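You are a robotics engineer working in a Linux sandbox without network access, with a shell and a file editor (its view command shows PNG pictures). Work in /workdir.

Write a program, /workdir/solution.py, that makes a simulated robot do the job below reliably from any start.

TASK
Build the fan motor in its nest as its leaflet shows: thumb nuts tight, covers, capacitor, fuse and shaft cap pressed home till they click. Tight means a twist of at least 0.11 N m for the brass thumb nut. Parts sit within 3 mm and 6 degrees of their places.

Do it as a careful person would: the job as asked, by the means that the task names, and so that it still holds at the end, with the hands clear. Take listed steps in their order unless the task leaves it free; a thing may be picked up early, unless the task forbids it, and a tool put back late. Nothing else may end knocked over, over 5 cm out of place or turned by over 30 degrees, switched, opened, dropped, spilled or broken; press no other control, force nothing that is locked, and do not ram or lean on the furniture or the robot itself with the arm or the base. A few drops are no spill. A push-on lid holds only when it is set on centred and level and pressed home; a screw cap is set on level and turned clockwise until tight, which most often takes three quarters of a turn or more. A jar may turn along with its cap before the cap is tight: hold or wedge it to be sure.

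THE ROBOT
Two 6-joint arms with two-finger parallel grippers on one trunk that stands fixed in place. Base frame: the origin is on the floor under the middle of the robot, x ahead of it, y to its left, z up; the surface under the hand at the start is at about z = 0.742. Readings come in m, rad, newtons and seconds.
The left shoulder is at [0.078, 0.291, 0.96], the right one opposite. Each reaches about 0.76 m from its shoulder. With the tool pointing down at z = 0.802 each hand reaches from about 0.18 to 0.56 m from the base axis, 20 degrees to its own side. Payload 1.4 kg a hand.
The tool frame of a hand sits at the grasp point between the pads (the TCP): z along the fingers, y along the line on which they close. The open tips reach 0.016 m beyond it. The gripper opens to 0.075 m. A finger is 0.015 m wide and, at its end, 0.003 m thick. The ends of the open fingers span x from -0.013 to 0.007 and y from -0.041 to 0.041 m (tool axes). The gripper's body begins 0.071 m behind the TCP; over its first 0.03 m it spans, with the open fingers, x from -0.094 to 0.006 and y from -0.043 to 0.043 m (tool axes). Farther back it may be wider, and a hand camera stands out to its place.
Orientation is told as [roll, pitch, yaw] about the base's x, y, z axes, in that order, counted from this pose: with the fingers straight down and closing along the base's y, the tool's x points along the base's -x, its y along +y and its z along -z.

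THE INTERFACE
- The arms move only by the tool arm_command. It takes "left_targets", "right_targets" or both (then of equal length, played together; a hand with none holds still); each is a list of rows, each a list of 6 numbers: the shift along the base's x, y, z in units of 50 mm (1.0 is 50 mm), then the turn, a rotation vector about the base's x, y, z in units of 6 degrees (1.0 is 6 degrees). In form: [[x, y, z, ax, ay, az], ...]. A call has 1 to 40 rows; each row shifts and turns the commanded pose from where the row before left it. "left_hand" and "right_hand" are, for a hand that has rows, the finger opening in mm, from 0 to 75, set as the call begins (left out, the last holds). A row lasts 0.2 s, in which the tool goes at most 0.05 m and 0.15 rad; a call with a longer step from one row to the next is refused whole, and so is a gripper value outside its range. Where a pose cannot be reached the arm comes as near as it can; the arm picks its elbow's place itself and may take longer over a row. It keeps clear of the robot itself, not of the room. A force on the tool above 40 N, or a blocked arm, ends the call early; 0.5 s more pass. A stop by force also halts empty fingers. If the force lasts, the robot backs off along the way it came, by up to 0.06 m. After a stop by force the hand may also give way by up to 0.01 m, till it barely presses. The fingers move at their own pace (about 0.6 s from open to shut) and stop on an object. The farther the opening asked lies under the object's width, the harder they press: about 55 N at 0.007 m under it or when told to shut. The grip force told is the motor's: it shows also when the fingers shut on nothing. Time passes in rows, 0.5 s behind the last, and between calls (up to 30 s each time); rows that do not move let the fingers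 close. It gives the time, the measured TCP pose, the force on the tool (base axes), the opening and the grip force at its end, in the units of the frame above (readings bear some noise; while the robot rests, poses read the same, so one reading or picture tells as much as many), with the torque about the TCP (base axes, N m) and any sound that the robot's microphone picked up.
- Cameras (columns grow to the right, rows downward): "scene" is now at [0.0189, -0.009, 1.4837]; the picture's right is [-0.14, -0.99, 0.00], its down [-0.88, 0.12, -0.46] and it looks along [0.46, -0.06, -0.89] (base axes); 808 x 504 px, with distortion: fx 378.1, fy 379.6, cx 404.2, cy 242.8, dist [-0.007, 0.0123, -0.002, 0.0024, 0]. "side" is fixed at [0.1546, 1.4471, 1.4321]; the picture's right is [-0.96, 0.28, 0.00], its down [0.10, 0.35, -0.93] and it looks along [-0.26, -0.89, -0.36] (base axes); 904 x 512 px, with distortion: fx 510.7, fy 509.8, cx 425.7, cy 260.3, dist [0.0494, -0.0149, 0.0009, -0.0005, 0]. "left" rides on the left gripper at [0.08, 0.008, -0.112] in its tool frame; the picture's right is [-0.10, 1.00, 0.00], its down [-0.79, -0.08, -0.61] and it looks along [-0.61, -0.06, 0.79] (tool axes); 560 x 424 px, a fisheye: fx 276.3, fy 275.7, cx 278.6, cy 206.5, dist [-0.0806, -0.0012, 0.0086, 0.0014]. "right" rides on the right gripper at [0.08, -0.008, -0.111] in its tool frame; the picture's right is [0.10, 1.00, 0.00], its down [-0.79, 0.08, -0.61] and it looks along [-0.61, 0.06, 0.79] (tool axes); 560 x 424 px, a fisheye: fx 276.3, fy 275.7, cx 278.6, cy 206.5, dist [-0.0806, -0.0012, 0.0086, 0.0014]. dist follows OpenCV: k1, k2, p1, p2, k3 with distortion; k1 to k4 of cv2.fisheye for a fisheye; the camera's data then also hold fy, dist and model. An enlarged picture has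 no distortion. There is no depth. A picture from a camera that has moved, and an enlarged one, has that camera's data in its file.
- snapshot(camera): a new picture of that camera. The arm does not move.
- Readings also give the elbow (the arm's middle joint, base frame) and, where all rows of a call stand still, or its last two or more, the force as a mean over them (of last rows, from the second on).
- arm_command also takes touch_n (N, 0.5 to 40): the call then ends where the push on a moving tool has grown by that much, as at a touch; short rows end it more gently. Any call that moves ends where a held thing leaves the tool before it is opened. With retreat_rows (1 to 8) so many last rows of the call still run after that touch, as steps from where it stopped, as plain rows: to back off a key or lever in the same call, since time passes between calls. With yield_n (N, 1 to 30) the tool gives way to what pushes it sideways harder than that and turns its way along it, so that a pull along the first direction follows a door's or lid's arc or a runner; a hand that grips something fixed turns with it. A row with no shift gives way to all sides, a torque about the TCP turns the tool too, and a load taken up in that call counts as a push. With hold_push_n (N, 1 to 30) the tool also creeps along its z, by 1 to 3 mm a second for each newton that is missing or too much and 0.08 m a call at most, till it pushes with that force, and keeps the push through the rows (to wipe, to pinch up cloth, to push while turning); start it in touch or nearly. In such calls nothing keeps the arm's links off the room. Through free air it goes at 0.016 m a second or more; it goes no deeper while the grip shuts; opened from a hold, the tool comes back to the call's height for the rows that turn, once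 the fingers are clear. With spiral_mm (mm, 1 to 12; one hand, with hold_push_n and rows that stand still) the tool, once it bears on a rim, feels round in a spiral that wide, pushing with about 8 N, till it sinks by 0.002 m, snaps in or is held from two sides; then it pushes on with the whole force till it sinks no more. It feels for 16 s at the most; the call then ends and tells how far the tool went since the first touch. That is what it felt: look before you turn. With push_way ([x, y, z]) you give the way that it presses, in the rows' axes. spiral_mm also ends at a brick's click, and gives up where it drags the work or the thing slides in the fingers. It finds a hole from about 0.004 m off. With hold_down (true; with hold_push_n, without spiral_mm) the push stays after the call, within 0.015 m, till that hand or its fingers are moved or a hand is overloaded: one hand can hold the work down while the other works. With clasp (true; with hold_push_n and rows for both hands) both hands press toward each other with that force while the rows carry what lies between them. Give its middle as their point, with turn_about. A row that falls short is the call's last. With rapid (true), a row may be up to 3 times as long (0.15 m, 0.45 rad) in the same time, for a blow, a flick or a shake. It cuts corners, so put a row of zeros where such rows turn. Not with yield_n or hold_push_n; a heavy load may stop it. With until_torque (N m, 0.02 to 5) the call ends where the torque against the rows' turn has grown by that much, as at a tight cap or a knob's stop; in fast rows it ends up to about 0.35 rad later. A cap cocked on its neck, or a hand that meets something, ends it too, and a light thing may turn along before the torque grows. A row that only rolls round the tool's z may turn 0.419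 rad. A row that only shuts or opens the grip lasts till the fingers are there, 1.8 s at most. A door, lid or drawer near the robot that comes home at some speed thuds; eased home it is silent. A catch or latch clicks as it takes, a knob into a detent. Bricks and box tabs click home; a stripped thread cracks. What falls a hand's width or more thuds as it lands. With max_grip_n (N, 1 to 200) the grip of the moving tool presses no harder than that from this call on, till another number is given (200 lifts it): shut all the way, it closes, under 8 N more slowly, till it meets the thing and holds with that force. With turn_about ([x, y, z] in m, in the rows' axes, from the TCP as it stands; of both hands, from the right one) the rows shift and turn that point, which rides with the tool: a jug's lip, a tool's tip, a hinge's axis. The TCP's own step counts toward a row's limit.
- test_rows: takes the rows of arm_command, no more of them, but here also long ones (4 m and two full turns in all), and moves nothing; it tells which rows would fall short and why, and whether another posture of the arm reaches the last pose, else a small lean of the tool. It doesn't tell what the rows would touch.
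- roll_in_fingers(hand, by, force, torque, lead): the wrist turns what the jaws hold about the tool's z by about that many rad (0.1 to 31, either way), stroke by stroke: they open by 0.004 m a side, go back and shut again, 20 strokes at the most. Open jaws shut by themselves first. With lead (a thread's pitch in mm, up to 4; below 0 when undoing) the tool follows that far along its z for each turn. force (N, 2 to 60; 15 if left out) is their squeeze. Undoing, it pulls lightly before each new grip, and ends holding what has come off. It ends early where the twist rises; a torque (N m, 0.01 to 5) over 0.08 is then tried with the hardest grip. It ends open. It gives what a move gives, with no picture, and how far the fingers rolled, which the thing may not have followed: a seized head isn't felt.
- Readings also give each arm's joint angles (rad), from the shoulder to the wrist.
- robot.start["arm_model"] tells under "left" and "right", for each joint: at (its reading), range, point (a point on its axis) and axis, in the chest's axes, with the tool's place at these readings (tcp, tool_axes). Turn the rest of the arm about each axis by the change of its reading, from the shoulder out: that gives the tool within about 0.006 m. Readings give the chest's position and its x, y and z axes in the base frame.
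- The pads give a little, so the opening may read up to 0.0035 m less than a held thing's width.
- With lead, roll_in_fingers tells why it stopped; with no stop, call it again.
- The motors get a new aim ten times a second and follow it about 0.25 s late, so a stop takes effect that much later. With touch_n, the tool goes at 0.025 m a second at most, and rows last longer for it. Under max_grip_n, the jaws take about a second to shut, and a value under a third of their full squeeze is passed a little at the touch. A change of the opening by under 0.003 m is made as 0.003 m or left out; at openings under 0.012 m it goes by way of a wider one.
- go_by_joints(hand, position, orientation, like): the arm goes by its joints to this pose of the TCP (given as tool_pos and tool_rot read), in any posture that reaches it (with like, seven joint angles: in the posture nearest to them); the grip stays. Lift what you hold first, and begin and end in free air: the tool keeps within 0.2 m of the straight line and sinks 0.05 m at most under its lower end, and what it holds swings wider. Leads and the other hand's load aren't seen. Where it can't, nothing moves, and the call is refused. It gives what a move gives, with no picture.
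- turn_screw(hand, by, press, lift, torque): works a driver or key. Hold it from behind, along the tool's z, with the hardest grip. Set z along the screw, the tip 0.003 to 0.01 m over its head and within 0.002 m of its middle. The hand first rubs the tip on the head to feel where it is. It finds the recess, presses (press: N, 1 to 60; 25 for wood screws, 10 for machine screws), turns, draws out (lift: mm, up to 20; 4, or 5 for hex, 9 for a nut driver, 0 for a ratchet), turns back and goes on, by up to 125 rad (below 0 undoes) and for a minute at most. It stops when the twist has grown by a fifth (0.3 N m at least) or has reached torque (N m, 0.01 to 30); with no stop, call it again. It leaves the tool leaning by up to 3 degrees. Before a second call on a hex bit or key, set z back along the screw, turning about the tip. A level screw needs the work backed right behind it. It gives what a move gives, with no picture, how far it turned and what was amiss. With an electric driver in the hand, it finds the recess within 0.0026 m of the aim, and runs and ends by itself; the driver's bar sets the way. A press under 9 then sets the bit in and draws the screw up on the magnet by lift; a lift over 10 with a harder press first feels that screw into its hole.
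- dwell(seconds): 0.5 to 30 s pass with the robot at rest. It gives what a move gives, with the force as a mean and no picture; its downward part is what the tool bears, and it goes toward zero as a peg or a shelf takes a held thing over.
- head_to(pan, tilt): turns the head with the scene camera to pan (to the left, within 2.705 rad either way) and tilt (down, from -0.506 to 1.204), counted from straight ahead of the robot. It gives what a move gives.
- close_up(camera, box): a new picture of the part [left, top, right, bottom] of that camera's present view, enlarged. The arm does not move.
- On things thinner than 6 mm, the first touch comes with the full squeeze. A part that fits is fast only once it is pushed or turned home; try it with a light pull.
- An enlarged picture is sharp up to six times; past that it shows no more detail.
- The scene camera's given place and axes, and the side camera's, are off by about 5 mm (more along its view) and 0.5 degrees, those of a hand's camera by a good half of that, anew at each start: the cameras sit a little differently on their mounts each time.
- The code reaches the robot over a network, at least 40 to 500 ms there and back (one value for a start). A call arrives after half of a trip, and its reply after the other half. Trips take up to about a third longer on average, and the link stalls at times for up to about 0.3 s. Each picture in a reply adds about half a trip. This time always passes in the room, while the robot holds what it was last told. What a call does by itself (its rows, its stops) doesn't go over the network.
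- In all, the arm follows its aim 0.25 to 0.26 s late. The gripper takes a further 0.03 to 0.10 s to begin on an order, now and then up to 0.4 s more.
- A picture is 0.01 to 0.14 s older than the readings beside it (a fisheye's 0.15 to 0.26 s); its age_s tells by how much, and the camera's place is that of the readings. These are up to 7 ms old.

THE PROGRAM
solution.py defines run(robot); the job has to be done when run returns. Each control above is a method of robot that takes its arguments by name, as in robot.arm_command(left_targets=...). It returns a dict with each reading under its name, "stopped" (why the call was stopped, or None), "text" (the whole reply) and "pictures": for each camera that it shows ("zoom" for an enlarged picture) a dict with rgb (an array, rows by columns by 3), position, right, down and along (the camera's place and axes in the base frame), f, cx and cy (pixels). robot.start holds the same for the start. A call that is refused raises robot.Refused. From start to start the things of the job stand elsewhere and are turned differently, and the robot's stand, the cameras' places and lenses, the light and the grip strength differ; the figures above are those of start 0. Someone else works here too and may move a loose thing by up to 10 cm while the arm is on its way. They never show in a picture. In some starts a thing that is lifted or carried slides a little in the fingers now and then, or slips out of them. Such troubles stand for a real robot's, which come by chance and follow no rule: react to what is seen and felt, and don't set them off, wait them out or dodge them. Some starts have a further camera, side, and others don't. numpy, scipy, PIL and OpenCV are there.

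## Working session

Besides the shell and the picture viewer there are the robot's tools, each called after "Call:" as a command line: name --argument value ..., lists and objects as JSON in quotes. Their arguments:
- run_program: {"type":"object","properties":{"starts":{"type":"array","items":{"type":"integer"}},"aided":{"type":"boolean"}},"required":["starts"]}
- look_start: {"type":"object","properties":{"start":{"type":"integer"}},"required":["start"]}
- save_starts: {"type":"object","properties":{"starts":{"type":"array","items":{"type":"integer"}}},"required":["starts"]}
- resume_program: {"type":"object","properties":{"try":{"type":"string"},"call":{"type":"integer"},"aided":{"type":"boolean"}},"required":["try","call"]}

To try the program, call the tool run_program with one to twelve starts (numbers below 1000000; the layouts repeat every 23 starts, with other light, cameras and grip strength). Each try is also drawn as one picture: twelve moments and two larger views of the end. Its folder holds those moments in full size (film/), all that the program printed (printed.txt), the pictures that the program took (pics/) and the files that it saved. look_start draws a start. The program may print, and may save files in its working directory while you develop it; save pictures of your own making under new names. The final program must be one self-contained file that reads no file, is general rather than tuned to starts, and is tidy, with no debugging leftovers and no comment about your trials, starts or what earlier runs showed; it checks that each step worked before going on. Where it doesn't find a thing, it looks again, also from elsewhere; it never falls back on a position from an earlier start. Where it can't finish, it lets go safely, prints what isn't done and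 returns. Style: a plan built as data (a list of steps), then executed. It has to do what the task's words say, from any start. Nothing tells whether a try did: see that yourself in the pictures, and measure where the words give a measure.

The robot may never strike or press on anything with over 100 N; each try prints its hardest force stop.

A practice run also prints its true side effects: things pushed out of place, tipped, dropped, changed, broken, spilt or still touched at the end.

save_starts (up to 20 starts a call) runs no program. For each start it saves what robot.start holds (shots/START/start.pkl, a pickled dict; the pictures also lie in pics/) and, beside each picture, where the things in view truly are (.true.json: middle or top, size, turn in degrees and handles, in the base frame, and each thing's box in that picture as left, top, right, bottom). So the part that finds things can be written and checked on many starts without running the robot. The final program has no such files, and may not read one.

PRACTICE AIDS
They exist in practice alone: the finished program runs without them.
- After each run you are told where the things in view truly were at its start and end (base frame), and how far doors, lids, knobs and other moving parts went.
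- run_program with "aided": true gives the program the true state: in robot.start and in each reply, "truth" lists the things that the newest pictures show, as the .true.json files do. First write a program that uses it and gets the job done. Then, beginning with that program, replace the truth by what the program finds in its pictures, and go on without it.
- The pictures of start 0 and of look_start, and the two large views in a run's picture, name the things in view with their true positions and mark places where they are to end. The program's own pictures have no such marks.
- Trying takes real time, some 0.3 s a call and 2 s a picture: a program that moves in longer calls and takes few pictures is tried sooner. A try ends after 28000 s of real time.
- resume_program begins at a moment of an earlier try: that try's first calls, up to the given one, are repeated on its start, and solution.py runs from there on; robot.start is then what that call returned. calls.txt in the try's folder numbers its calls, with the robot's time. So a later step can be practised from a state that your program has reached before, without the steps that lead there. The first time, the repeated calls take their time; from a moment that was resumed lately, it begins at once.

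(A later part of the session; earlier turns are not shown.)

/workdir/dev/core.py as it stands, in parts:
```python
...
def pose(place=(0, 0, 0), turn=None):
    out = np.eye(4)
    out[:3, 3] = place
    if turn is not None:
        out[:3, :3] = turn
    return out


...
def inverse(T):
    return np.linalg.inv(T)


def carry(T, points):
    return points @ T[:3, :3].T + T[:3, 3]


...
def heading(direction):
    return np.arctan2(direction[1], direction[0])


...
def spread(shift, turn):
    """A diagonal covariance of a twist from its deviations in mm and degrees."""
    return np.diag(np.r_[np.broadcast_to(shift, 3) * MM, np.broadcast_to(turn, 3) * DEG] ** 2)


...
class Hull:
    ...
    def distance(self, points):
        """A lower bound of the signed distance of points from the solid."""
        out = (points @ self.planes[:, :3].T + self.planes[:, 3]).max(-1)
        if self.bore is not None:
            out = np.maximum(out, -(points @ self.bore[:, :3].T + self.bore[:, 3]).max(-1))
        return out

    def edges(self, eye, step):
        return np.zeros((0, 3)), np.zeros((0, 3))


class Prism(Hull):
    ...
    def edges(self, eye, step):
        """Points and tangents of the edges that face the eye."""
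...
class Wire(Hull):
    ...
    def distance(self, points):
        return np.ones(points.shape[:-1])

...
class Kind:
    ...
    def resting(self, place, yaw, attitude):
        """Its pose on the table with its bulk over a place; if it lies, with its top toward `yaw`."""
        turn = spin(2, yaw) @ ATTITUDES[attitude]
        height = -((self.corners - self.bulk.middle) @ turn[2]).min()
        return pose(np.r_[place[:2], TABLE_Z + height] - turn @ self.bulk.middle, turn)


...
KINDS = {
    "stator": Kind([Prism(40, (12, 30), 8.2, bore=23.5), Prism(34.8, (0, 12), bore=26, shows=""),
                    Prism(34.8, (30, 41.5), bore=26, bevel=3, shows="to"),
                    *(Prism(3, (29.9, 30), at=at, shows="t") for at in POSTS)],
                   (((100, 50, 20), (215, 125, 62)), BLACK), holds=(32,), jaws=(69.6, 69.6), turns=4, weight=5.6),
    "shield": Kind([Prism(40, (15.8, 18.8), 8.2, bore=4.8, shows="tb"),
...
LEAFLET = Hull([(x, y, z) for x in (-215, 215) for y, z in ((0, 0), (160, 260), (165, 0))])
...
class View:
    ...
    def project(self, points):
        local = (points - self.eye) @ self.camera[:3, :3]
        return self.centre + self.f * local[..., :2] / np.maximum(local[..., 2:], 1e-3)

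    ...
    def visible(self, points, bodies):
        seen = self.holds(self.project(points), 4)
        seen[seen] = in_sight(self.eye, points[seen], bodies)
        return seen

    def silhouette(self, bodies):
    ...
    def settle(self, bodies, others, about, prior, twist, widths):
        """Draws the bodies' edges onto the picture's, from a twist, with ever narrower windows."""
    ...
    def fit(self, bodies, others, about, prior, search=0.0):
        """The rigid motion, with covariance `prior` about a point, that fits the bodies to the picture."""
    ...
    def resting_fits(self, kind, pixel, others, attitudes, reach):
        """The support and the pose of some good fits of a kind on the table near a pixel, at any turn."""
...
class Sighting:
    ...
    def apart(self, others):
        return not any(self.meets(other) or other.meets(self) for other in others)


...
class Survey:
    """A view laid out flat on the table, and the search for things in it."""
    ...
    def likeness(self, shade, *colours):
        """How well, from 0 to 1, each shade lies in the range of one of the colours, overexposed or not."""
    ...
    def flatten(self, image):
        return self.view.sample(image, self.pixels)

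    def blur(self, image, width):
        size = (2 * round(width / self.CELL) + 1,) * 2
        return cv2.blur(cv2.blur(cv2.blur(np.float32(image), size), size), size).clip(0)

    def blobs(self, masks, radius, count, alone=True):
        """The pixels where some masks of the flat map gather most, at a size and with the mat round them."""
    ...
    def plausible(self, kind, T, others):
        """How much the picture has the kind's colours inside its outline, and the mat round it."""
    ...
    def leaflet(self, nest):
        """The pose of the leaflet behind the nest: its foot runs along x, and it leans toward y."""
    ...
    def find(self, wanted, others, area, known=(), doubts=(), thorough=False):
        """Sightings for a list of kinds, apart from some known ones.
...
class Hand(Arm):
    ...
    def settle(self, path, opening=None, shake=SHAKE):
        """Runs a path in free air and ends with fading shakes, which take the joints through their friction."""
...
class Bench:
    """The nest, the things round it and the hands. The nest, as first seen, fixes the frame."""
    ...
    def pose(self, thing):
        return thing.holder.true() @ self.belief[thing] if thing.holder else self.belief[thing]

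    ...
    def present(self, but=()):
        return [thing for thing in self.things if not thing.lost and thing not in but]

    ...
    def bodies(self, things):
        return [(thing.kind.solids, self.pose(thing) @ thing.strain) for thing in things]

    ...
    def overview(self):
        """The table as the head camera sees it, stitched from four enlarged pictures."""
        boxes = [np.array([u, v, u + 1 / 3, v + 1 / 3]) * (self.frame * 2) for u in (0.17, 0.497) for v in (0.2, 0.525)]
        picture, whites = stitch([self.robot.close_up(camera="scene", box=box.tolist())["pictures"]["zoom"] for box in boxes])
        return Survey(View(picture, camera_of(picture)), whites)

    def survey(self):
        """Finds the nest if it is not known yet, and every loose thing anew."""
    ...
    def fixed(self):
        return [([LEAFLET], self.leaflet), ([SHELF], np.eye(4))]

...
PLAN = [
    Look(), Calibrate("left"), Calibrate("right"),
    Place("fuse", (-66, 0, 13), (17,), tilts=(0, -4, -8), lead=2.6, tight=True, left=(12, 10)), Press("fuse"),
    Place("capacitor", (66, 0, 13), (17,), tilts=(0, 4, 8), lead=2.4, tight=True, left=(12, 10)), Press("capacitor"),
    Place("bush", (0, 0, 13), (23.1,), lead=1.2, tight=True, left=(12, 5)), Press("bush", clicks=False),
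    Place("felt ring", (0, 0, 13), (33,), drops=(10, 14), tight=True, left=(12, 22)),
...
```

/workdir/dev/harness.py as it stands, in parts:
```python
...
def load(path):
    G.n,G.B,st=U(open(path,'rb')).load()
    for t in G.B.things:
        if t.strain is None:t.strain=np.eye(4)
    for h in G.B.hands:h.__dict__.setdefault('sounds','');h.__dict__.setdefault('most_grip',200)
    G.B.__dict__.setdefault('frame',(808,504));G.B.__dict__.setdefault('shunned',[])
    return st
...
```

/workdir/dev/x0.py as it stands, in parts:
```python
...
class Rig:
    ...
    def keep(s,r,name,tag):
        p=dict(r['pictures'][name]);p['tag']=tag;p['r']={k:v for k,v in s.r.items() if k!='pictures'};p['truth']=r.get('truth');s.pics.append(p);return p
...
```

View /workdir/pics/a.png

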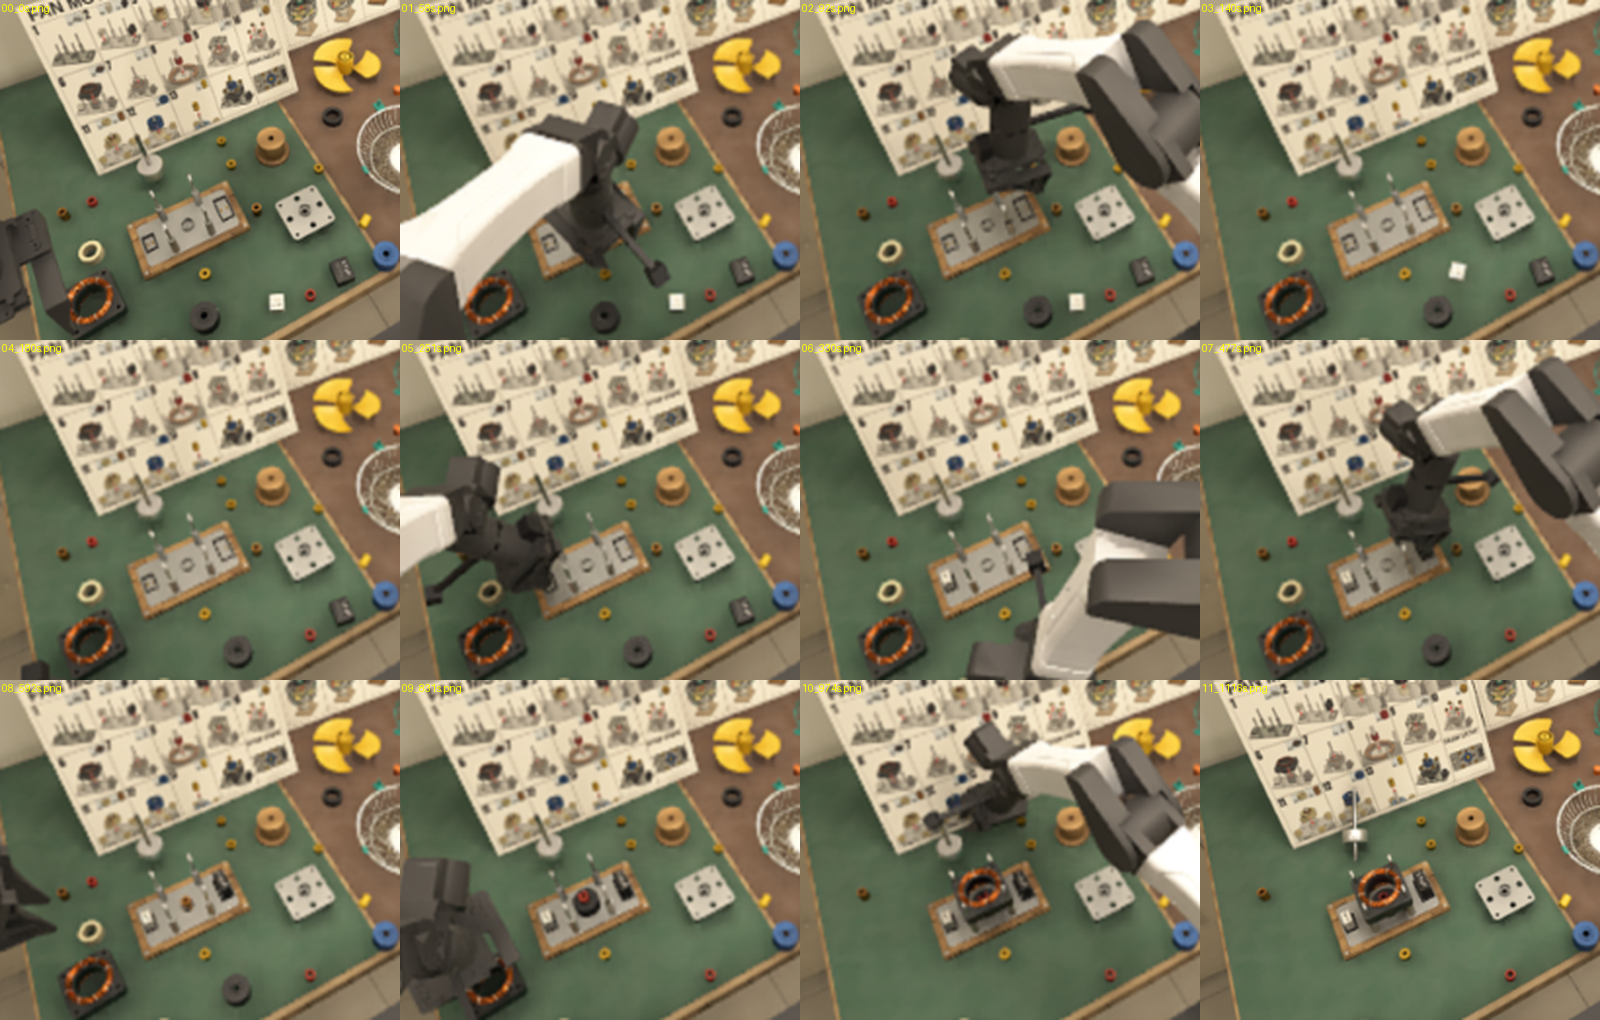

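```bash
cd /workdir; ls dev; cat dev/st1.py; cat dev/harness.py | head -120
```

```text
__pycache__
a1.py
a2.py
a3.py
b1.py
bias.py
build.py
c1.py
c2.py
c3.py
c4.py
calib.py
cap0.py
capm.py
core.py
desc_an.py
dry.py
e.sh
e1.py
e2.pkl
e2.py
e3.py
e4.py
e5.py
ed.py
enters.py
f1.py
f2.py
g1.py
harness.py
kin0.py
l.sh
ld.py
m1.py
m2.py
m3.py
m4.py
m5.py
mem.py
mem2.py
mk.py
mk0.py
mk1.py
mk2.py
mk3.py
mk4.py
mock0.py
n1.py
nest.pkl
ortho.py
p1.py
p10.py
p11.py
p12.py
p13.py
p2.py
p3.py
p3.sh
p4.py
p5.py
p5.sh
p6.py
p7.py
p8.py
p9.py
q1.py
r1.py
r2.py
r3.py
r4.py
reach.py
rp.py
s.sh
st1.py
st2.py
st3.py
sup.py
t1.py
t2.py
t3.py
t4.py
t5.py
t6.py
util.py
v.py
v2.py
x0.py
x_desc.py
xc.py
# geometry of the nut strokes at a state: python st1.py RUN STEP
import sys,glob,os,types
os.chdir('/tmp');sys.path.insert(0,'/workdir/dev')
from harness import *
import harness
G.R=None
def ld(run,k):
    f=sorted(glob.glob(f'/workdir/runs/{run}/state_s{k:02d}_*.pkl'))[-1];load(f);return G.B
if __name__=='__main__':
  for run,k in(('038_start123',24),('038_start132',22),('038_start127',22),('038_start127',20)):
    B=ld(run,k);nut=B.last_built('nut');N=B.pose(B.nest);seat=carry(N,np.array(PLAN[k].seat)*MM)
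    h,start,sweep=widest_stroke(B,nut,seat)
    print(run,'nest',N[:3,3]*1e3,'yaw %.0f'%(heading(N[:3,0])/DEG),'seat',seat*1e3,h.side,'sweep %.0f'%(sweep/DEG),'start',start[:3,3]*1e3)
    ob={t.name+str(i):B.cloud(t) for i,t in enumerate(B.placed) if t is not nut}
    for a in np.linspace(0,sweep,6):
        T=motion(np.r_[0,0,0,-UP*a],seat)@start;out=[]
        for w in(.017,.026):
            g={n:clearance(gripper(w),T,c[(np.linalg.norm((c[:,:3]-seat)[:,:2],axis=1)>4*MM)],.02) for n,c in ob.items()};g=sorted(g.items(),key=lambda x:x[1])[:2];out.append(' '.join('%s %.1f'%(n,v*1e3) for n,v in g))
        print('  %3.0f'%(a/DEG),T[:3,3]*1e3,np.round(h.joints(T),2).tolist(),' | '.join(out))
"""dev harness: logging, overlays, state pickles"""
import sys,os,pickle,io,types,traceback,time
sys.path.insert(0,'/workdir/dev')
import numpy as np,cv2
np.set_printoptions(precision=1,suppress=True,linewidth=200)
C=types.ModuleType('core');sys.modules['core']=C
_src=open('/workdir/dev/core.py').read();open('core_used.py','w').write(_src);exec(compile(_src,os.path.abspath('core_used.py'),'exec'),C.__dict__)
from core import *
G=types.SimpleNamespace(n=0,t=0,B=None,R=None,truth=None,on=True,hook=None)
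LOG=open('log.txt','w',buffering=1)
def log(*a): print(G.n,'%.0fs'%G.t,*a,file=LOG)
class Proxy:
    def __init__(s,r): s._r=r;s.start=r.start;s.Refused=r.Refused
    def __getattr__(s,k):
        f=getattr(s._r,k)
        def g(**kw):
            G.n+=1;r=f(**kw);G.t=r.get('time_s',G.t);G.last=r
            if r.get('truth'):G.truth=r['truth']
            if r.get('stopped'):log('STOPPED',r['stopped'])
            for line in r.get('text','').split('\n'):
                if line and not line.startswith(('left','right','chest','head pan','time_s','stopped','stops so far')) and k!='close_up':log('TEXT',line[:260])
            return r
        return g
class P(pickle.Pickler):
    def persistent_id(s,o):
        if isinstance(o,Proxy):return 'robot'
        if isinstance(o,C.Kind):return next(k for k,v in {**KINDS,'nest':NEST}.items() if v is o)
        if isinstance(o,C.View):return 'none'
class U(pickle.Unpickler):
    def persistent_load(s,k): return G.R if k=='robot' else None if k=='none' else {**KINDS,'nest':NEST}[k]
def save(tag,*st):
    with open(f'state_{tag}_{G.n}.pkl','wb') as f:P(f).dump((G.n,G.B,st))
def load(path):
    G.n,G.B,st=U(open(path,'rb')).load()
    for t in G.B.things:
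        if t.strain is None:t.strain=np.eye(4)
    for h in G.B.hands:h.__dict__.setdefault('sounds','');h.__dict__.setdefault('most_grip',200)
    G.B.__dict__.setdefault('frame',(808,504));G.B.__dict__.setdefault('shunned',[])
    return st
def rel(T):
    N=G.B.pose(G.B.nest);L=inverse(N)@T;p=L[:3,3]/MM;p[2]=(T[2,3]-TABLE_Z)/MM
    return 'at %s tilt %s yaw %.1f'%(p,np.degrees(L[:2,2]),np.degrees(np.arctan2(L[1,0],L[0,0])))
def held(h): return next((t for t in G.B.things if t.holder is h),None) if G.B else None
def wrapm(cls,name,after=None,before=None):
    f=getattr(cls,name)
    def g(*a,**k):
        x=before(*a,**k) if before else None
        r=f(*a,**k)
        if after:after(r,x,*a,**k)
        return r
    setattr(cls,name,g)
def a_send(r,x,h,aims,*a,**k):
    if G.B is None or G.B.nest.lost:return
    t=held(h);who=[f.name for f in traceback.extract_stack()[:-2] if f.name not in('g','move','send','feel')][-2:]
    log(' ',h.side[0],'.'.join(who),len(aims),rel(G.B.pose(t)) if t else 'tcp %s'%(h.true()[:3,3]/MM),'F',h.wrench[:3],'w%.1f g%.0f'%(h.width/MM,h.squeeze),'Tz%.2f'%h.wrench[5] if 'stroke' in who else '')
wrapm(C.Hand,'send',a_send)
NL=open('nudge.txt','w',buffering=1)
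def a_nudge(r,x,h,point,shift): print(*np.round(np.r_[x[0]*1e3,(x[1]-x[0])*1e3,(h.aim-x[0])*1e3,(h.q-x[0])*1e3,h.bias(h.q)*1e3,shift*1e3,(carry(h.true(),point)-carry(h.true(x[0]),point))*1e3,h.wrench[2]],2),file=NL)
wrapm(C.Hand,'nudge',a_nudge,lambda h,*a:(h.q,h.aim))
def a_fit(r,x,*a,**k): G.fit=r
wrapm(C.View,'fit',a_fit)
def a_study(r,x,B,h,V,t,*a,**k):
    f=G.fit;tw=twist_of(f.motion,f.about)
    log('   see',t.name,'ok' if r else 'NO','sup %.2f n%d'%(f.support,f.count),'d',tw[:3]/MM,tw[3:]/DEG,rel(B.pose(t)) if t is not B.nest else '')
    if not hasattr(V,'im'):V.im=(255*(V.rgb/255.)**.75).astype(np.uint8);pickle.dump((dict(rgb=None,f=V.f,cx=V.centre[0],cy=V.centre[1]),V.camera,h.true(),h.width,t.name,x),open(f'v_{G.n}.pkl','wb'));cv2.imwrite(f'raw_{G.n}.png',V.rgb[...,::-1])
    cam=V.camera;V.camera=h.camera()
    Pt,_=V.edges(B.bodies(B.group(t)),B.in_the_way(h,V,t),8)
    for u in V.project(Pt):cv2.circle(V.im,tuple(int(round(x*16)) for x in u),18,((255,0,255) if t.holder else (0,255,255)) if r else (255,0,0),-1,cv2.LINE_AA,4)
    V.camera=cam;cv2.imwrite(f'look_{G.n}.jpg',V.im[::-1,::-1,::-1])
wrapm(C.Bench,'study',a_study,lambda B,h,V,t,*a,**k:B.pose(t))
def a_plan(p,x,B,t,*a,**k):
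    pit=lambda T:np.arctan2(-T[2,0],-T[2,2])/DEG
    log('PLAN',t.name,p and '%s pitch %.0f>%.0f final %s cost %.1f open %.0f goal %s'%(p.hand.side,pit(B.pose(t)@p.grasp),pit(p.tool),p.final,p.cost,p.opening/MM,rel(p.goal)))
wrapm(C,'plan_carry',a_plan);wrapm(C,'plan_held',a_plan);wrapm(C,'plan_aside',a_plan);wrapm(C,'plan_rough',a_plan)
wrapm(C.Bench,'read_marks',lambda r,x,B,h,t:t.kind.marks and log('   marks %.1f>%.1f'%(x,t.sure),'FLIP'*(not r)),lambda B,h,t:t.sure)
C.print=lambda *a:log('PRINT',*a)
wrapm(C.Bench,'recognise',lambda r,x,B,h,t:r or log('OTHERWISE',t.name,rel(B.pose(t))))
def a_over(S,x,B):
    G.S=S;cv2.imwrite(f'over_{G.n}.png',S.view.rgb[...,::-1])
wrapm(C.Bench,'overview',a_over)
def a_survey(r,x,B,*a,**k):
    G.B=B;log('SURVEY lost',[t.name for t in B.things if t.lost])
    V=G.S.view;im=V.rgb.copy()
    for u in V.project(V.edges(B.bodies(B.present()),(),4)[0]):cv2.circle(im,tuple(int(round(x*16)) for x in u),10,(255,0,255),-1,cv2.LINE_AA,4)
    cv2.imwrite(f'survey_{G.n}.jpg',im[...,::-1]);G.S=None
wrapm(C.Bench,'survey',a_survey)
wrapm(C.Bench,'aim_camera',lambda r,x,B,h:log('mount',r,'%.2f'%G.fit.support,twist_of(G.fit.motion,G.fit.about)*1e3))
def a_anchor(r,x,h):
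    if G.B and not G.B.nest.lost:print(G.n,h.side[0],'refused'*(x[2] is h.reply),(h.reading-x[0])[:3,3]*1e3,'trim',h.trim*1e3,'dt %.1f'%(G.t-x[1]),file=AL)
AL=open('anchor.txt','w',buffering=1);wrapm(C.Arm,'anchor',a_anchor,lambda h:(h.reading,G.t,h.reply))
def a_cal(r,x,B,h): log('offsets',h.side,h.error()*1e3,'trim',h.trim*1e3)
wrapm(C,'calibrate',a_cal)
wrapm(C,'turn_nut',lambda r,x,h,st,se,sw,an:log('TWIST %.3f sweep %.0f lean %.0f asked %.1f turns'%(r,sw/DEG,angle_between(st[:3,2],-UP)/DEG,an/6.28)))
wrapm(C,'fetch',lambda r,x,*a,**k:save('f%02d'%G.k,*r))
def go(robot,steps,state=None,extra=None,fix=None,tries=2):
    C.TRIES=tries
    G.R=Proxy(robot);k=-1;skip=None
    try:
        if state:
            import glob
            st=load(sorted(glob.glob(f'/workdir/runs/{state[0]}*/state_*_{state[1]}.pkl'))[-1])
            if st:
                f=C.fetch
                def once(*a,**kw): C.fetch=f;return st
                C.fetch=once
            if fix:fix(G.B)
        else: G.B=C.Bench(G.R,[s.part for s in PLAN if isinstance(s,Place)])
        for k in steps:
            G.k=k
            if k==skip:continue
            if C.fetch.__name__!='once':save('s%02d'%k)
            log('==== STEP',k,PLAN[k]);open('mem.txt','a').write('%d cpu %.0f peak %.0f\n'%(k,time.process_time(),__import__('resource').getrusage(0).ru_maxrss/1024))
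            if not C.perform(G.B,PLAN[k]):
                print('GAVE UP at',k,PLAN[k],'call',G.n)
                if k not in(3,4,5,6,15,21,23,25,27,33,34):break
                skip=k+1 if k in(3,5,33) else None
        save('s%02d'%(k+1))
        if extra:extra(G.B)
        else:
            with tolerated():C.clear_hands(G.B)
```

```bash
cd /workdir && ls shots | tr '\n' ' '; ls runs | tr '\n' ' '; cat runs/056_start187/pics/004_zoom.json; grep -l "overview\|Survey" dev/*.py; ls shots/3 shots/3/pics
```

```text
0 1 10 11 12 13 14 15 16 17 18 19 2 3 4 5 6 7 8 9 002_start1 003_start1 004_start0 004_start10 004_start2 004_start3 004_start4 004_start5 004_start6 004_start7 004_start8 004_start9 005_start0 006_start0 006_start7 007_start0 007_start7 008_start0 009_start1 009_start11 009_start12 009_start19 010_start0 011_start0 012_start0 013_start0 013_start3 014_start3 015_start0 016_start0 017_start0 018_start0 019_start0 020_start0 021_start0 022_start0 023_start0 024_start0 025_start0 026_start0 027_start0 028_start0 029_start0 030_start0 031_start36 031_start37 031_start38 031_start39 031_start40 031_start41 032_start24 032_start32 032_start46 032_start57 033_start25 033_start26 033_start27 033_start28 033_start55 033_start59 033_start63 033_start80 034_start0 034_start1 034_start3 035_start0 035_start1 036_start69 036_start70 036_start71 036_start72 036_start73 036_start75 036_start78 036_start82 037_start100 037_start102 037_start103 037_start104 037_start106 037_start107 037_start108 037_start109 037_start110 037_start111 037_start97 037_start99 038_start120 038_start122 038_start123 038_start125 038_start126 038_start127 038_start129 038_start130 038_start131 038_start132 038_start133 038_start134 039_start133 040_start140 040_start143 040_start146 040_start150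 040_start151 040_start152 040_start154 040_start155 040_start157 040_start158 040_start159 040_start160 041_start146 042_start151 043_start157 043_start158 044_start157 045_start157 046_start157 047_start161 047_start163 047_start166 047_start168 047_start171 047_start173 047_start174 047_start175 047_start180 047_start181 047_start182 047_start183 048_start180 049_start173 050_start173 051_start173 052_start173 053_start173 054_start180 055_start180 056_start185 056_start187 056_start188 056_start190 056_start192 056_start193 056_start195 056_start199 056_start200 056_start202 056_start203 056_start205 tmp {"position": [0.021, -0.0379, 1.4962], "right": [-0.4927, -0.8702, 0.0], "down": [-0.6894, 0.3903, -0.6103], "along": [0.5311, -0.3007, -0.7922], "f": 937.9, "cx": 800.4, "cy": 424.7, "age_s": 0.043}dev/c3.py
dev/c4.py
dev/core.py
dev/harness.py
dev/mem.py
dev/mem2.py
dev/p1.py
dev/p11.py
dev/p2.py
dev/p5.py
shots/3:
pics
start.pkl

shots/3/pics:
000_left.json
000_left.png
000_left.true.json
000_right.json
000_right.png
000_right.true.json
000_scene.json
000_scene.png
000_scene.true.json
000_side.json
000_side.png
000_side.true.json
```

```bash
cd /workdir && cat dev/p3.sh dev/p5.sh; cat dev/p2.py; cat dev/p5.py; cat dev/p11.py
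```

```text
cd /workdir/dev; (python p3.py 0 2 4 6 8 10 12 14 16 18 > /tmp/o1 2>&1 & python p3.py 1 3 5 7 9 11 13 15 17 19 > /tmp/o2 2>&1; wait); cat /tmp/o1 /tmp/o2 | sort -n
cd /workdir/dev; (python p5.py 0 2 4 6 8 10 12 14 16 18 > /tmp/o1 2>&1 & python p5.py 1 3 5 7 9 11 13 15 17 19 > /tmp/o2 2>&1; wait); cat /tmp/o1 /tmp/o2 | sort -n
python -c "
import cv2,numpy as np
I=[cv2.imread(f'/tmp/mk{n}.png') for n in range(20)];cv2.imwrite('/workdir/pics/a.png',np.vstack([np.hstack(I[k:k+3]+[I[0]*0]*(k+3-len(I) if k+3>len(I) else 0)) for k in range(0,20,3)]))"
from p1 import *
ims=[]
for n in map(int,sys.argv[2:]):
    B=bench(n);S=B.overview();V=S.view;TR=truth(n);name=sys.argv[1];K=KINDS[name]
    known=B.bodies([B.nest])+B.fixed()
    area=(np.linalg.norm(S.cells-B.pose(B.nest)[:3,3],axis=-1)<.48)&S.seen&(S.flatten(V.silhouette(known))==0)
    px=S.blobs(K,area,8)
    for t in TR:
        if NM.get(t['name'],t['name'])!=name:continue
        u=V.project(np.array(t['centre']));d=np.linalg.norm(px-u,axis=1)
        s=S.examine(K,u,known,[l for l in(0,1) if (K.lies if l else K.stands)]);f=V.fit([(K.solids,s.pose)],known,s.middle,spread(.1,.1))
        g=white_balance(V.rgb);c=V.rgb[int(u[1])-1:int(u[1])+2,int(u[0])-25:int(u[0])+25].mean(0)*g
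        print(n,'blob',d.argmin(),d.min().round(),'score %.2f sup %.2f pl %.2f'%(s.score,f.support,S.plausible(K,s.pose,known)),c[c.sum(1).argmax()].round())
        bs=[(K.solids,s.pose)];ims.append(crop(V,draw(V,bs,(),3,gap=5),bs,3,pad=14,size=160))
sheet(ims,10,'/workdir/pics/a.png')
# survey check for marked parts: crops of cap/fuse/capacitor + top sightings; refreshes /tmp/sv*.pkl
from p3 import *
from util import sheet
LOG=[]
_ex=Survey.examine
def ex(s,*a,**k):
    r=_ex(s,*a,**k);LOG.append((r,len(a)>4));return r
Survey.examine=ex
for n in map(int,sys.argv[1:]):
    LOG.clear();B=Bench(Fake(n),NAMES);B.survey();V=B.overview().view;TR=truth(n)
    pickle.dump(([None if t.lost else B.pose(t) for t in B.things],B.leaflet,B.clutter,B.free,B.unseen),open(f'/tmp/sv{n}.pkl','wb'))
    out=[];ims=[]
    for t in B.things[1:]:
        if t.lost:out.append(t.name+' LOST');continue
        c=carry(B.pose(t),t.kind.middle);d=[np.linalg.norm(c-x['centre']) for x in TR if NM.get(x['name'],x['name'])==t.name]
        if d and min(d)>.02:out.append(t.name+' off %.0f'%(min(d)*1e3))
        if (B.pose(t)[2,2]<.5) and not t.kind.lies:out.append(t.name+' lying')
    for nm in ('shaft cap','fuse','capacitor'):
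        t=[t for t in B.things if t.name==nm][0]
        if t.lost:ims.append(np.zeros((130,130,3),np.uint8));continue
        T=B.pose(t);u=V.project(carry(T,t.kind.middle));M=np.array([[1.5,0,65-1.5*u[0]],[0,1.5,65-1.5*u[1]]]);im=cv2.warpAffine(V.rgb,M,(130,130),flags=cv2.INTER_CUBIC)
        for p in V.project(V.edges([(t.kind.solids,T)],(),5)[0]):im[int(p[1]*1.5+M[1,2]+.5)%130,int(p[0]*1.5+M[0,2]+.5)%130]=(255,0,255)
        p=V.project(carry(T,UP*t.kind.height*1.3))*1.5+M[:,2];cv2.circle(im,(int(p[0]),int(p[1])),3,(0,255,255),-1);cv2.putText(im,str(n),(2,14),0,.5,(255,255,255));ims.append(im)
        L=sorted([(r.score,th,r.middle) for r,th in LOG if r.kind is t.kind],key=lambda x:-x[0]);keep=[]
        for s,th,m in L:
            if all(np.linalg.norm(m-k[2])>.01 for k in keep):keep.append((s,th,m))
        if keep[0][0]<.45 or keep[1][0]>.15:out.append(nm[:5]+' '+' '.join('%.2f%s(%.2f,%.2f)'%(s,'t'*th,*m[:2]) for s,th,m in keep[:3]))
    cv2.imwrite(f'/tmp/mk{n}.png',np.hstack(ims)[...,::-1]);print(n,out,flush=True)
from p4 import *
for n,nm in((19,'rotor'),(16,'shaft cap'),(2,'shaft cap'),(14,'rotor'),(14,'shaft cap'),(17,'nut'),(12,'nut')):
    B=cached(n);t=max((t for t in B.loose() if t.name==nm),key=lambda t:B.reach(B.pose(t)[:3,3]));T=B.pose(t)
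    print(n,nm,np.round(carry(T,t.kind.middle),3),np.round(T[:3,2],2),'R%.3f'%B.reach(carry(T,t.kind.middle)),[(np.round(x['centre'],3).tolist(),np.round(x['size'],3).tolist()) for x in truth(n) if NM.get(x['name'],x['name'])==nm and np.linalg.norm(np.array(x['centre'])-carry(T,t.kind.middle))<.06],'nest',np.round(B.pose(B.nest)[:2,3],3))
ims=[]
for n in(2,12,14,16,17,19):
    B=Bench(Fake(n),NAMES);V=B.overview().view;u=V.project(np.array([.67,-.08,.742]));M=np.array([[.62,0,210-.62*u[0]],[0,.62,130-.62*u[1]]]);im=cv2.warpAffine(V.rgb,M,(420,260),flags=cv2.INTER_AREA);cv2.putText(im,str(n),(2,14),0,.5,(255,255,255));ims.append(im)
cv2.imwrite('/workdir/pics/a.png',np.vstack([np.hstack(ims[:3]),np.hstack(ims[3:])])[...,::-1])
```

```bash
cd /workdir && cat > dev/sv.py <<'E'
# replay first surveys of whole runs: python sv.py RUN... ; prints margins between the accepted and the best rejected sighting
import sys,os,json,glob,time,pickle
sys.path.insert(0,'/workdir/dev')
import numpy as np,cv2
import core as C
from core import *
np.set_printoptions(precision=3,suppress=True,linewidth=200)
def pic(f):
    d=json.load(open(f[:-4]+'.json'));d['rgb']=cv2.imread(f)[...,::-1].copy();return d
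class Fake:
    Refused=Exception
    def __init__(s,run,k=0):
        s.start=pickle.load(open('/workdir/shots/0/start.pkl','rb'));s.fs=sorted(glob.glob(f'/workdir/runs/{run}/pics/*_zoom.png'))[k:k+4];s.k=0
    def close_up(s,**kw):
        s.k+=1;return {'pictures':{'zoom':pic(s.fs[(s.k-1)%4])}}
NAMES=[s.part for s in PLAN if isinstance(s,Place)]
LOG=[]
_ex=Survey.examine
def ex(s,*a,**k):
    r=_ex(s,*a,**k);LOG.append(r);return r
Survey.examine=ex
def surveyed(run):
    LOG.clear();B=Bench(Fake(run),NAMES);B.survey();return B
if __name__=='__main__':
  for run in sys.argv[1:]:
    t0=time.time();B=surveyed(run);out=[]
    for nm,K in KINDS.items():
        got=[carry(B.pose(t),K.bulk.middle) for t in B.present() if t.kind is K]
        L=sorted([r for r in LOG if r.kind is K],key=lambda r:-r.score)
        acc=[max(r.score for r in L if np.linalg.norm(r.middle-g)<.005) for g in got]
        known=[Sighting(t.kind,B.pose(t),1) for t in B.present()]
        rej=[r for r in L if r.apart(known)]
        a=min(acc,default=0);b=rej[0].score if rej else 0
        if len(got)<len([t for t in B.things if t.kind is K]):out.append(nm+' LOST')
        if b>.5*a or a<.3:out.append('%s %.2f/%.2f'%(nm,a,b))
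    pickle.dump({i:(t.name,None if t.lost else B.pose(t)) for i,t in enumerate(B.things)},open(f'/tmp/first_{run}.pkl','wb'))
    print(run,'L%d'%(int(run.split('start')[1])%23),out,'%.0fs'%(time.time()-t0),flush=True)
E
cd /tmp && python - <<'E'
import sys;sys.path.insert(0,'/workdir/dev')
from sv import *
B=surveyed('056_start187');S=B.overview();V=S.view;K=KINDS['rotor']
oth=B.bodies([B.nest])+B.fixed()
for r in sorted([r for r in LOG if r.kind is K],key=lambda r:-r.score):
    f=V.fit([(K.solids,r.pose)],oth,r.middle,spread(.1,.1))
    print('%.2f'%r.score,r.middle,r.pose[:3,2],'sup %.2f n%d pl %.2f vis %.2f'%(f.support,f.count,S.plausible(K,r.pose,oth),V.visible(carry(r.pose,K.skin),oth).mean()),'depth in leaflet',-LEAFLET.distance(carry(inverse(B.leaflet)@r.pose,K.skin)).min())
im=V.rgb.copy();m=V.silhouette(B.fixed());im[cv2.Canny(m*255,10,20)>0]=(255,0,0)
for u in V.project(V.edges(B.bodies(B.present()),B.fixed(),4)[0]):cv2.circle(im,tuple(int(round(x*16)) for x in u),10,(255,0,255),-1,cv2.LINE_AA,4)
cv2.imwrite('/workdir/pics/a.png',im[250:750,250:850,::-1].repeat(2,0).repeat(2,1))
E
```

```text
0.58 [ 0.663 -0.001  0.766] [ 0.019 -1.    -0.014] sup 0.84 n78 pl 0.82 vis 1.00 depth in leaflet -0.0033420409144983222
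0.15 [ 0.426 -0.187  0.764] [ 0.006 -0.982  0.186] sup 0.44 n80 pl 0.79 vis 1.00 depth in leaflet -0.2073403141798838
0.14 [ 0.395 -0.187  0.764] [ 0.03  -0.98   0.197] sup 0.41 n82 pl 0.79 vis 1.00 depth in leaflet -0.23353221241823327
0.07 [ 0.498 -0.423  0.764] [-0.204 -0.928 -0.311] sup 0.36 n79 pl 0.49 vis 1.00 depth in leaflet -0.14940079102198733
0.03 [ 0.308 -0.11   0.765] [0.4   0.915 0.049] sup 0.25 n85 pl 0.41 vis 1.00 depth in leaflet -0.29696116515088955
```

View /workdir/pics/a.png

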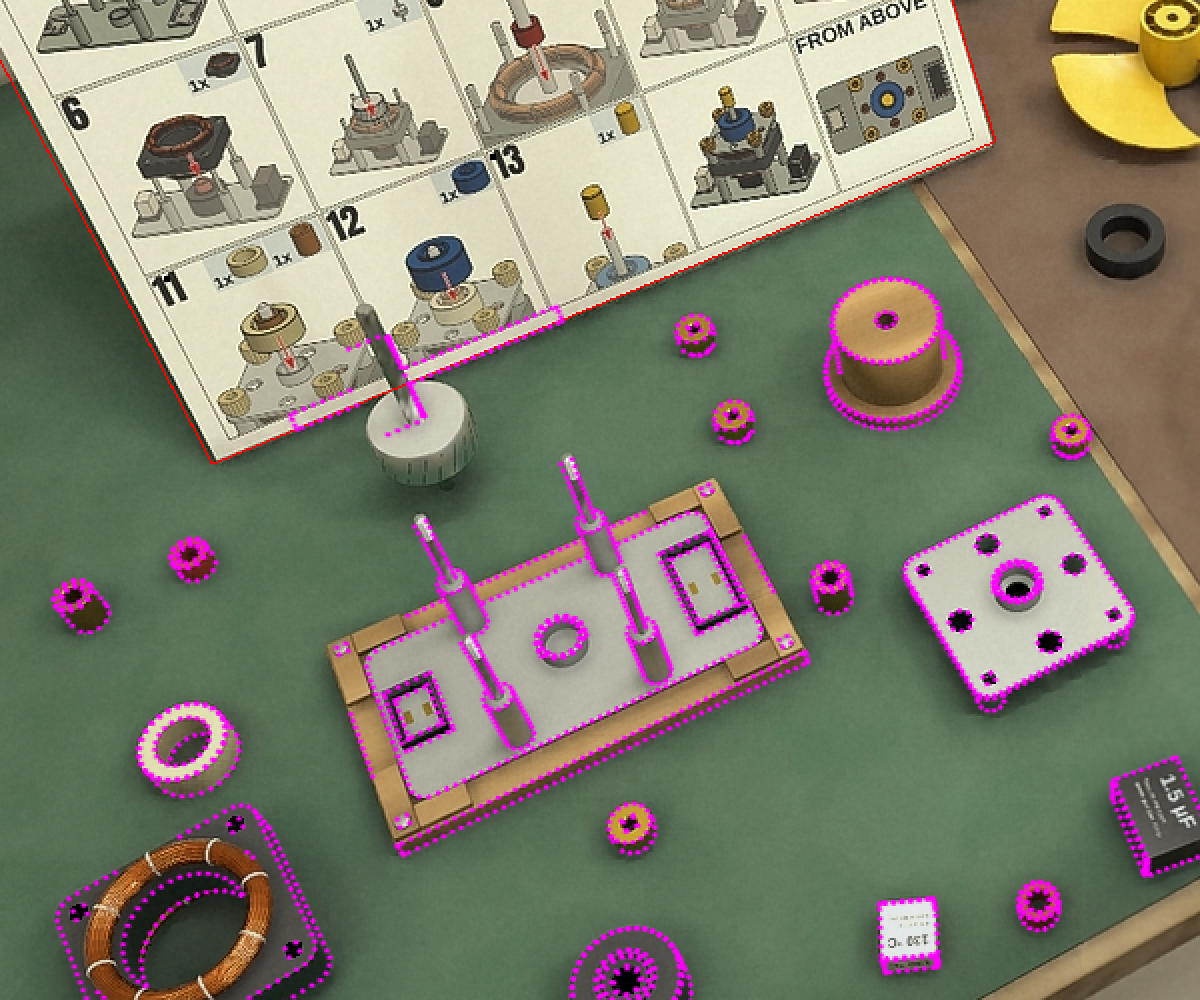

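```bash
cd /workdir && cat > dev/sv2.py <<'E'
from sv import *
K=KINDS['rotor']
def bulk(V,T,oth):
    return V.settle([([K.bulk],T)],[*oth,(K.solids[::3],T)],carry(T,K.bulk.middle),spread(.3,.3),np.zeros(6),(1.6,1.1))
for run in sys.argv[1:]:
    B=Bench(Fake(run),NAMES);S=B.overview();V=S.view
    f=S.find([NEST],[],S.seen);T=f[0].pose;B.put(B.nest,NEST.resting(T[:3,3],heading(T[:3,0]),0),spread(.01,.001));B.leaflet=S.leaflet(T)
    oth=B.bodies([B.nest])+B.fixed()
    area=(np.linalg.norm(S.cells-B.pose(B.nest)[:3,3],axis=-1)<.45)&(S.blur(S.table,.02)>.05)&S.seen&(S.flatten(V.silhouette(oth))==0)
    out=[]
    for px in S.blobs([S.likeness(S.flat,c)*area for c in K.colours],K.bulk.half.mean(),5):
        for sup,T in V.resting_fits(K,px,oth,(0,1),.007+.6*K.bulk.half.min()):
            out.append((sup**2*S.plausible(K,T,oth),sup,bulk(V,T,oth).support,T[2,2]>.7,carry(T,K.bulk.middle)))
    out.sort(key=lambda x:-x[0]);keep=[]
    for o in out:
        if all(np.linalg.norm(o[4]-k[4])>.02 or o[3]!=k[3] for k in keep):keep.append(o)
    print(run,'L%d'%(int(run.split('start')[1])%23),' | '.join('%.2f sup %.2f bulk %.2f %s(%.2f,%.2f)'%(*k[:3],'ls'[int(k[3])],*k[4][:2]) for k in keep[:3] if k[0]>.12),flush=True)
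E
cd dev; R=($(ls ../runs | grep -E '^(036|040|047|056)')); (python sv2.py ${R[@]:0:22} > /tmp/o1 2>&1 & python sv2.py ${R[@]:22} 033_start26 > /tmp/o2 2>&1; wait); cat /tmp/o1 /tmp/o2
```

```text
Traceback (most recent call last):
  File "/workdir/dev/sv2.py", line 6, in <module>
    B=Bench(Fake(run),NAMES);S=B.overview();V=S.view
                               ~~~~~~~~~~^^
  File "/workdir/dev/core.py", line 1314, in overview
    picture, whites = stitch([self.robot.close_up(camera="scene", box=box.tolist())["pictures"]["zoom"] for box in boxes])
                              ~~~~~~~~~~~~~~~~~~~^^^^^^^^^^^^^^^^^^^^^^^^^^^^^^^^^^
  File "/workdir/dev/sv.py", line 15, in close_up
    s.k+=1;return {'pictures':{'zoom':pic(s.fs[(s.k-1)%4])}}
                                          ~~~~^^^^^^^^^^^
IndexError: list index out of range
Traceback (most recent call last):
  File "/workdir/dev/sv2.py", line 6, in <module>
    B=Bench(Fake(run),NAMES);S=B.overview();V=S.view
                               ~~~~~~~~~~^^
  File "/workdir/dev/core.py", line 1314, in overview
    picture, whites = stitch([self.robot.close_up(camera="scene", box=box.tolist())["pictures"]["zoom"] for box in boxes])
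                              ~~~~~~~~~~~~~~~~~~~^^^^^^^^^^^^^^^^^^^^^^^^^^^^^^^^^^
  File "/workdir/dev/sv.py", line 15, in close_up
    s.k+=1;return {'pictures':{'zoom':pic(s.fs[(s.k-1)%4])}}
                                          ~~~~^^^^^^^^^^^
IndexError: list index out of range
```

```bash
cd /workdir && for r in runs/0*; do n=$(ls $r/pics/*_zoom.png 2>/dev/null | wc -l); m=$(ls $r/raw_*.png 2>/dev/null | wc -l); o=$(ls $r/over_*.png 2>/dev/null | wc -l); j=$(ls $r/pics/*.json 2>/dev/null | wc -l); echo -n "${r#runs/}:$n/$m/$o/$j "; done; df -h /workdir | tail -1
```

```text
002_start1:0/0/0/0 003_start1:8/0/0/0 004_start0:0/0/0/0 004_start10:0/0/0/0 004_start2:0/0/0/0 004_start3:0/0/0/0 004_start4:0/0/0/0 004_start5:0/0/0/0 004_start6:0/0/0/0 004_start7:0/0/0/0 004_start8:0/0/0/0 004_start9:0/0/0/0 005_start0:0/0/0/0 006_start0:0/0/0/0 006_start7:0/0/0/0 007_start0:0/0/0/0 007_start7:0/0/0/0 008_start0:0/0/0/0 009_start1:0/0/0/0 009_start11:0/0/0/0 009_start12:0/0/0/0 009_start19:0/0/0/0 010_start0:0/12/1/0 011_start0:0/19/0/0 012_start0:0/0/0/0 013_start0:0/16/1/0 013_start3:0/30/1/0 014_start3:0/34/0/0 015_start0:0/27/0/0 016_start0:0/42/0/0 017_start0:0/47/0/0 018_start0:0/6/0/0 019_start0:0/13/0/0 020_start0:0/6/0/0 021_start0:0/20/0/0 022_start0:0/42/0/0 023_start0:0/18/0/0 024_start0:0/2/0/0 025_start0:0/52/0/0 026_start0:0/0/0/0 027_start0:0/120/5/0 028_start0:0/2/0/0 029_start0:0/2/0/0 030_start0:0/110/2/0 031_start36:0/0/0/0 031_start37:0/0/0/0 031_start38:0/0/0/0 031_start39:0/0/0/0 031_start40:0/0/0/0 031_start41:0/0/0/0 032_start24:0/270/6/0 032_start32:0/100/3/0 032_start46:0/258/5/0 032_start57:0/104/4/0 033_start25:0/183/10/0 033_start26:0/99/7/0 033_start27:0/38/8/0 033_start28:0/155/6/0 033_start55:0/160/4/0 033_start59:0/97/5/0 033_start63:0/162/7/0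 033_start80:0/204/7/0 034_start0:0/0/1/0 034_start1:0/0/1/0 034_start3:0/0/1/0 035_start0:0/0/1/0 035_start1:0/0/1/0 036_start69:0/215/2/0 036_start70:0/244/3/0 036_start71:0/219/5/0 036_start72:0/193/2/0 036_start73:0/213/2/0 036_start75:0/224/2/0 036_start78:0/229/1/0 036_start82:0/65/4/0 037_start100:0/0/0/0 037_start102:0/0/0/0 037_start103:0/0/0/0 037_start104:0/0/0/0 037_start106:0/0/0/0 037_start107:0/0/0/0 037_start108:0/0/0/0 037_start109:0/0/0/0 037_start110:0/0/0/0 037_start111:0/0/0/0 037_start97:0/0/0/0 037_start99:0/0/0/0 038_start120:0/109/6/0 038_start122:0/260/4/0 038_start123:0/258/16/0 038_start125:0/210/1/0 038_start126:0/187/1/0 038_start127:0/216/12/0 038_start129:0/98/6/0 038_start130:0/239/2/0 038_start131:0/185/12/0 038_start132:0/166/11/0 038_start133:0/233/2/0 038_start134:0/134/7/0 039_start133:0/4/0/0 040_start140:0/244/6/0 040_start143:0/182/6/0 040_start146:0/186/4/0 040_start150:0/248/12/0 040_start151:0/245/3/0 040_start152:0/95/11/0 040_start154:0/221/4/0 040_start155:0/246/3/0 040_start157:0/135/22/0 040_start158:0/150/12/0 040_start159:0/202/10/0 040_start160:0/232/4/0 041_start146:0/0/0/0 042_start151:0/0/0/0 043_start157:0/40/4/0 043_start158:0/42/1/0 044_start157:0/0/0/0 045_start157:0/11/3/0 046_start157:0/0/0/0 047_start161:0/234/5/0 047_start163:0/241/2/0 047_start166:0/197/2/0 047_start168:0/235/2/0 047_start171:0/211/1/0 047_start173:0/221/12/0 047_start174:0/196/1/0 047_start175:0/233/3/0 047_start180:0/156/13/0 047_start181:0/206/1/0 047_start182:0/99/7/0 047_start183:0/229/2/0 048_start180:0/0/0/0 049_start173:0/0/0/0 050_start173:0/1/0/0 051_start173:0/22/4/0 052_start173:0/0/0/0 053_start173:0/13/2/0 054_start180:0/14/0/0 055_start180:4/3/0/4 056_start185:200/190/2/204 056_start187:134/104/7/138 056_start188:240/214/6/244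 056_start190:202/192/2/206 056_start192:240/226/3/244 056_start193:215/205/2/219 056_start195:202/196/1/206 056_start199:216/210/1/220 056_start200:216/202/3/220 056_start202:273/267/1/277 056_start203:240/226/3/244 056_start205:233/215/4/237 /dev/vda        252G   12G   70G  15% /
```

```bash
cd /workdir/dev && grep -n "class Fake" -A14 p1.py; R=($(ls ../runs | grep -E '^(056)')); (python sv2.py ${R[@]:0:6} > /tmp/o1 2>&1 & python sv2.py ${R[@]:6} > /tmp/o2 2>&1; wait); cat /tmp/o1 /tmp/o2
```

```text
4:class Fake:
5-    def __init__(s,n):
6-        s.start=pickle.load(open(f'/workdir/shots/{n}/start.pkl','rb'));s.k=-1
7-        d=glob.glob(f'/workdir/runs/009_start{n}/data.pkl')+glob.glob(f'/workdir/runs/031_start{n+23}/data.pkl')
8-        s.tiles=pickle.load(open(d[0],'rb'))['tiles'] if d else [loadpic(f) for f in sorted(glob.glob(f'/workdir/runs/004_start{n}/pics/*zoom.png'))]
9-    def close_up(s,camera,box): s.k+=1;return {'pictures':{'zoom':s.tiles[s.k%4]}}
10-def bench(n):
11-    B=Bench(Fake(n),NAMES);B.survey();return B
12-if __name__=='__main__':
13-  ims=[]
14-  for n in map(int,sys.argv[1:]):
15-    t0=time.time();B=bench(n);TR=truth(n);out=[];V=B.overview().view
16-    for t in B.things[1:]:
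17-        if t.lost:out.append(t.name+' LOST');continue
18-        c=carry(B.pose(t),t.kind.middle);d=[np.linalg.norm(c-x['centre']) for x in TR if NM.get(x['name'],x['name'])==t.name]
056_start185 L1 0.60 sup 0.81 bulk 0.64 s(0.55,-0.16) | 0.20 sup 0.45 bulk 0.12 l(0.58,-0.16)
056_start187 L3 0.58 sup 0.84 bulk 0.63 l(0.66,-0.00) | 0.53 sup 0.73 bulk 0.49 s(0.61,-0.01) | 0.15 sup 0.43 bulk 0.73 l(0.43,-0.19)
056_start188 L4 0.22 sup 0.55 bulk 0.59 l(0.34,-0.61)
056_start190 L6 0.41 sup 0.73 bulk 0.66 l(0.54,-0.14) | 0.19 sup 0.53 bulk 0.44 l(0.66,0.06)
056_start192 L8 0.54 sup 0.78 bulk 0.84 s(0.62,-0.28) | 0.16 sup 0.43 bulk 0.53 l(0.64,-0.28) | 0.15 sup 0.44 bulk 0.80 l(0.50,-0.28)
056_start193 L9 0.43 sup 0.75 bulk 0.56 s(0.71,-0.01) | 0.18 sup 0.46 bulk 0.75 l(0.49,-0.13)
056_start195 L11 0.50 sup 0.72 bulk 0.90 l(0.54,-0.21)
056_start199 L15 0.67 sup 0.82 bulk 0.64 s(0.30,-0.25)
056_start200 L16 0.40 sup 0.79 bulk 0.69 s(0.44,-0.22) | 0.34 sup 0.67 bulk 0.93 l(0.59,0.28) | 0.16 sup 0.50 bulk 0.31 l(0.47,-0.23)
056_start202 L18 0.52 sup 0.82 bulk 0.52 s(0.35,-0.19) | 0.15 sup 0.47 bulk 0.33 l(0.36,-0.20)
056_start203 L19 0.48 sup 0.76 bulk 0.63 s(0.78,0.01) | 0.14 sup 0.39 bulk 0.11 l(0.83,0.01)
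056_start205 L21 0.52 sup 0.76 bulk 0.64 s(0.57,0.25) | 0.21 sup 0.48 bulk 0.61 l(0.59,0.25)
```

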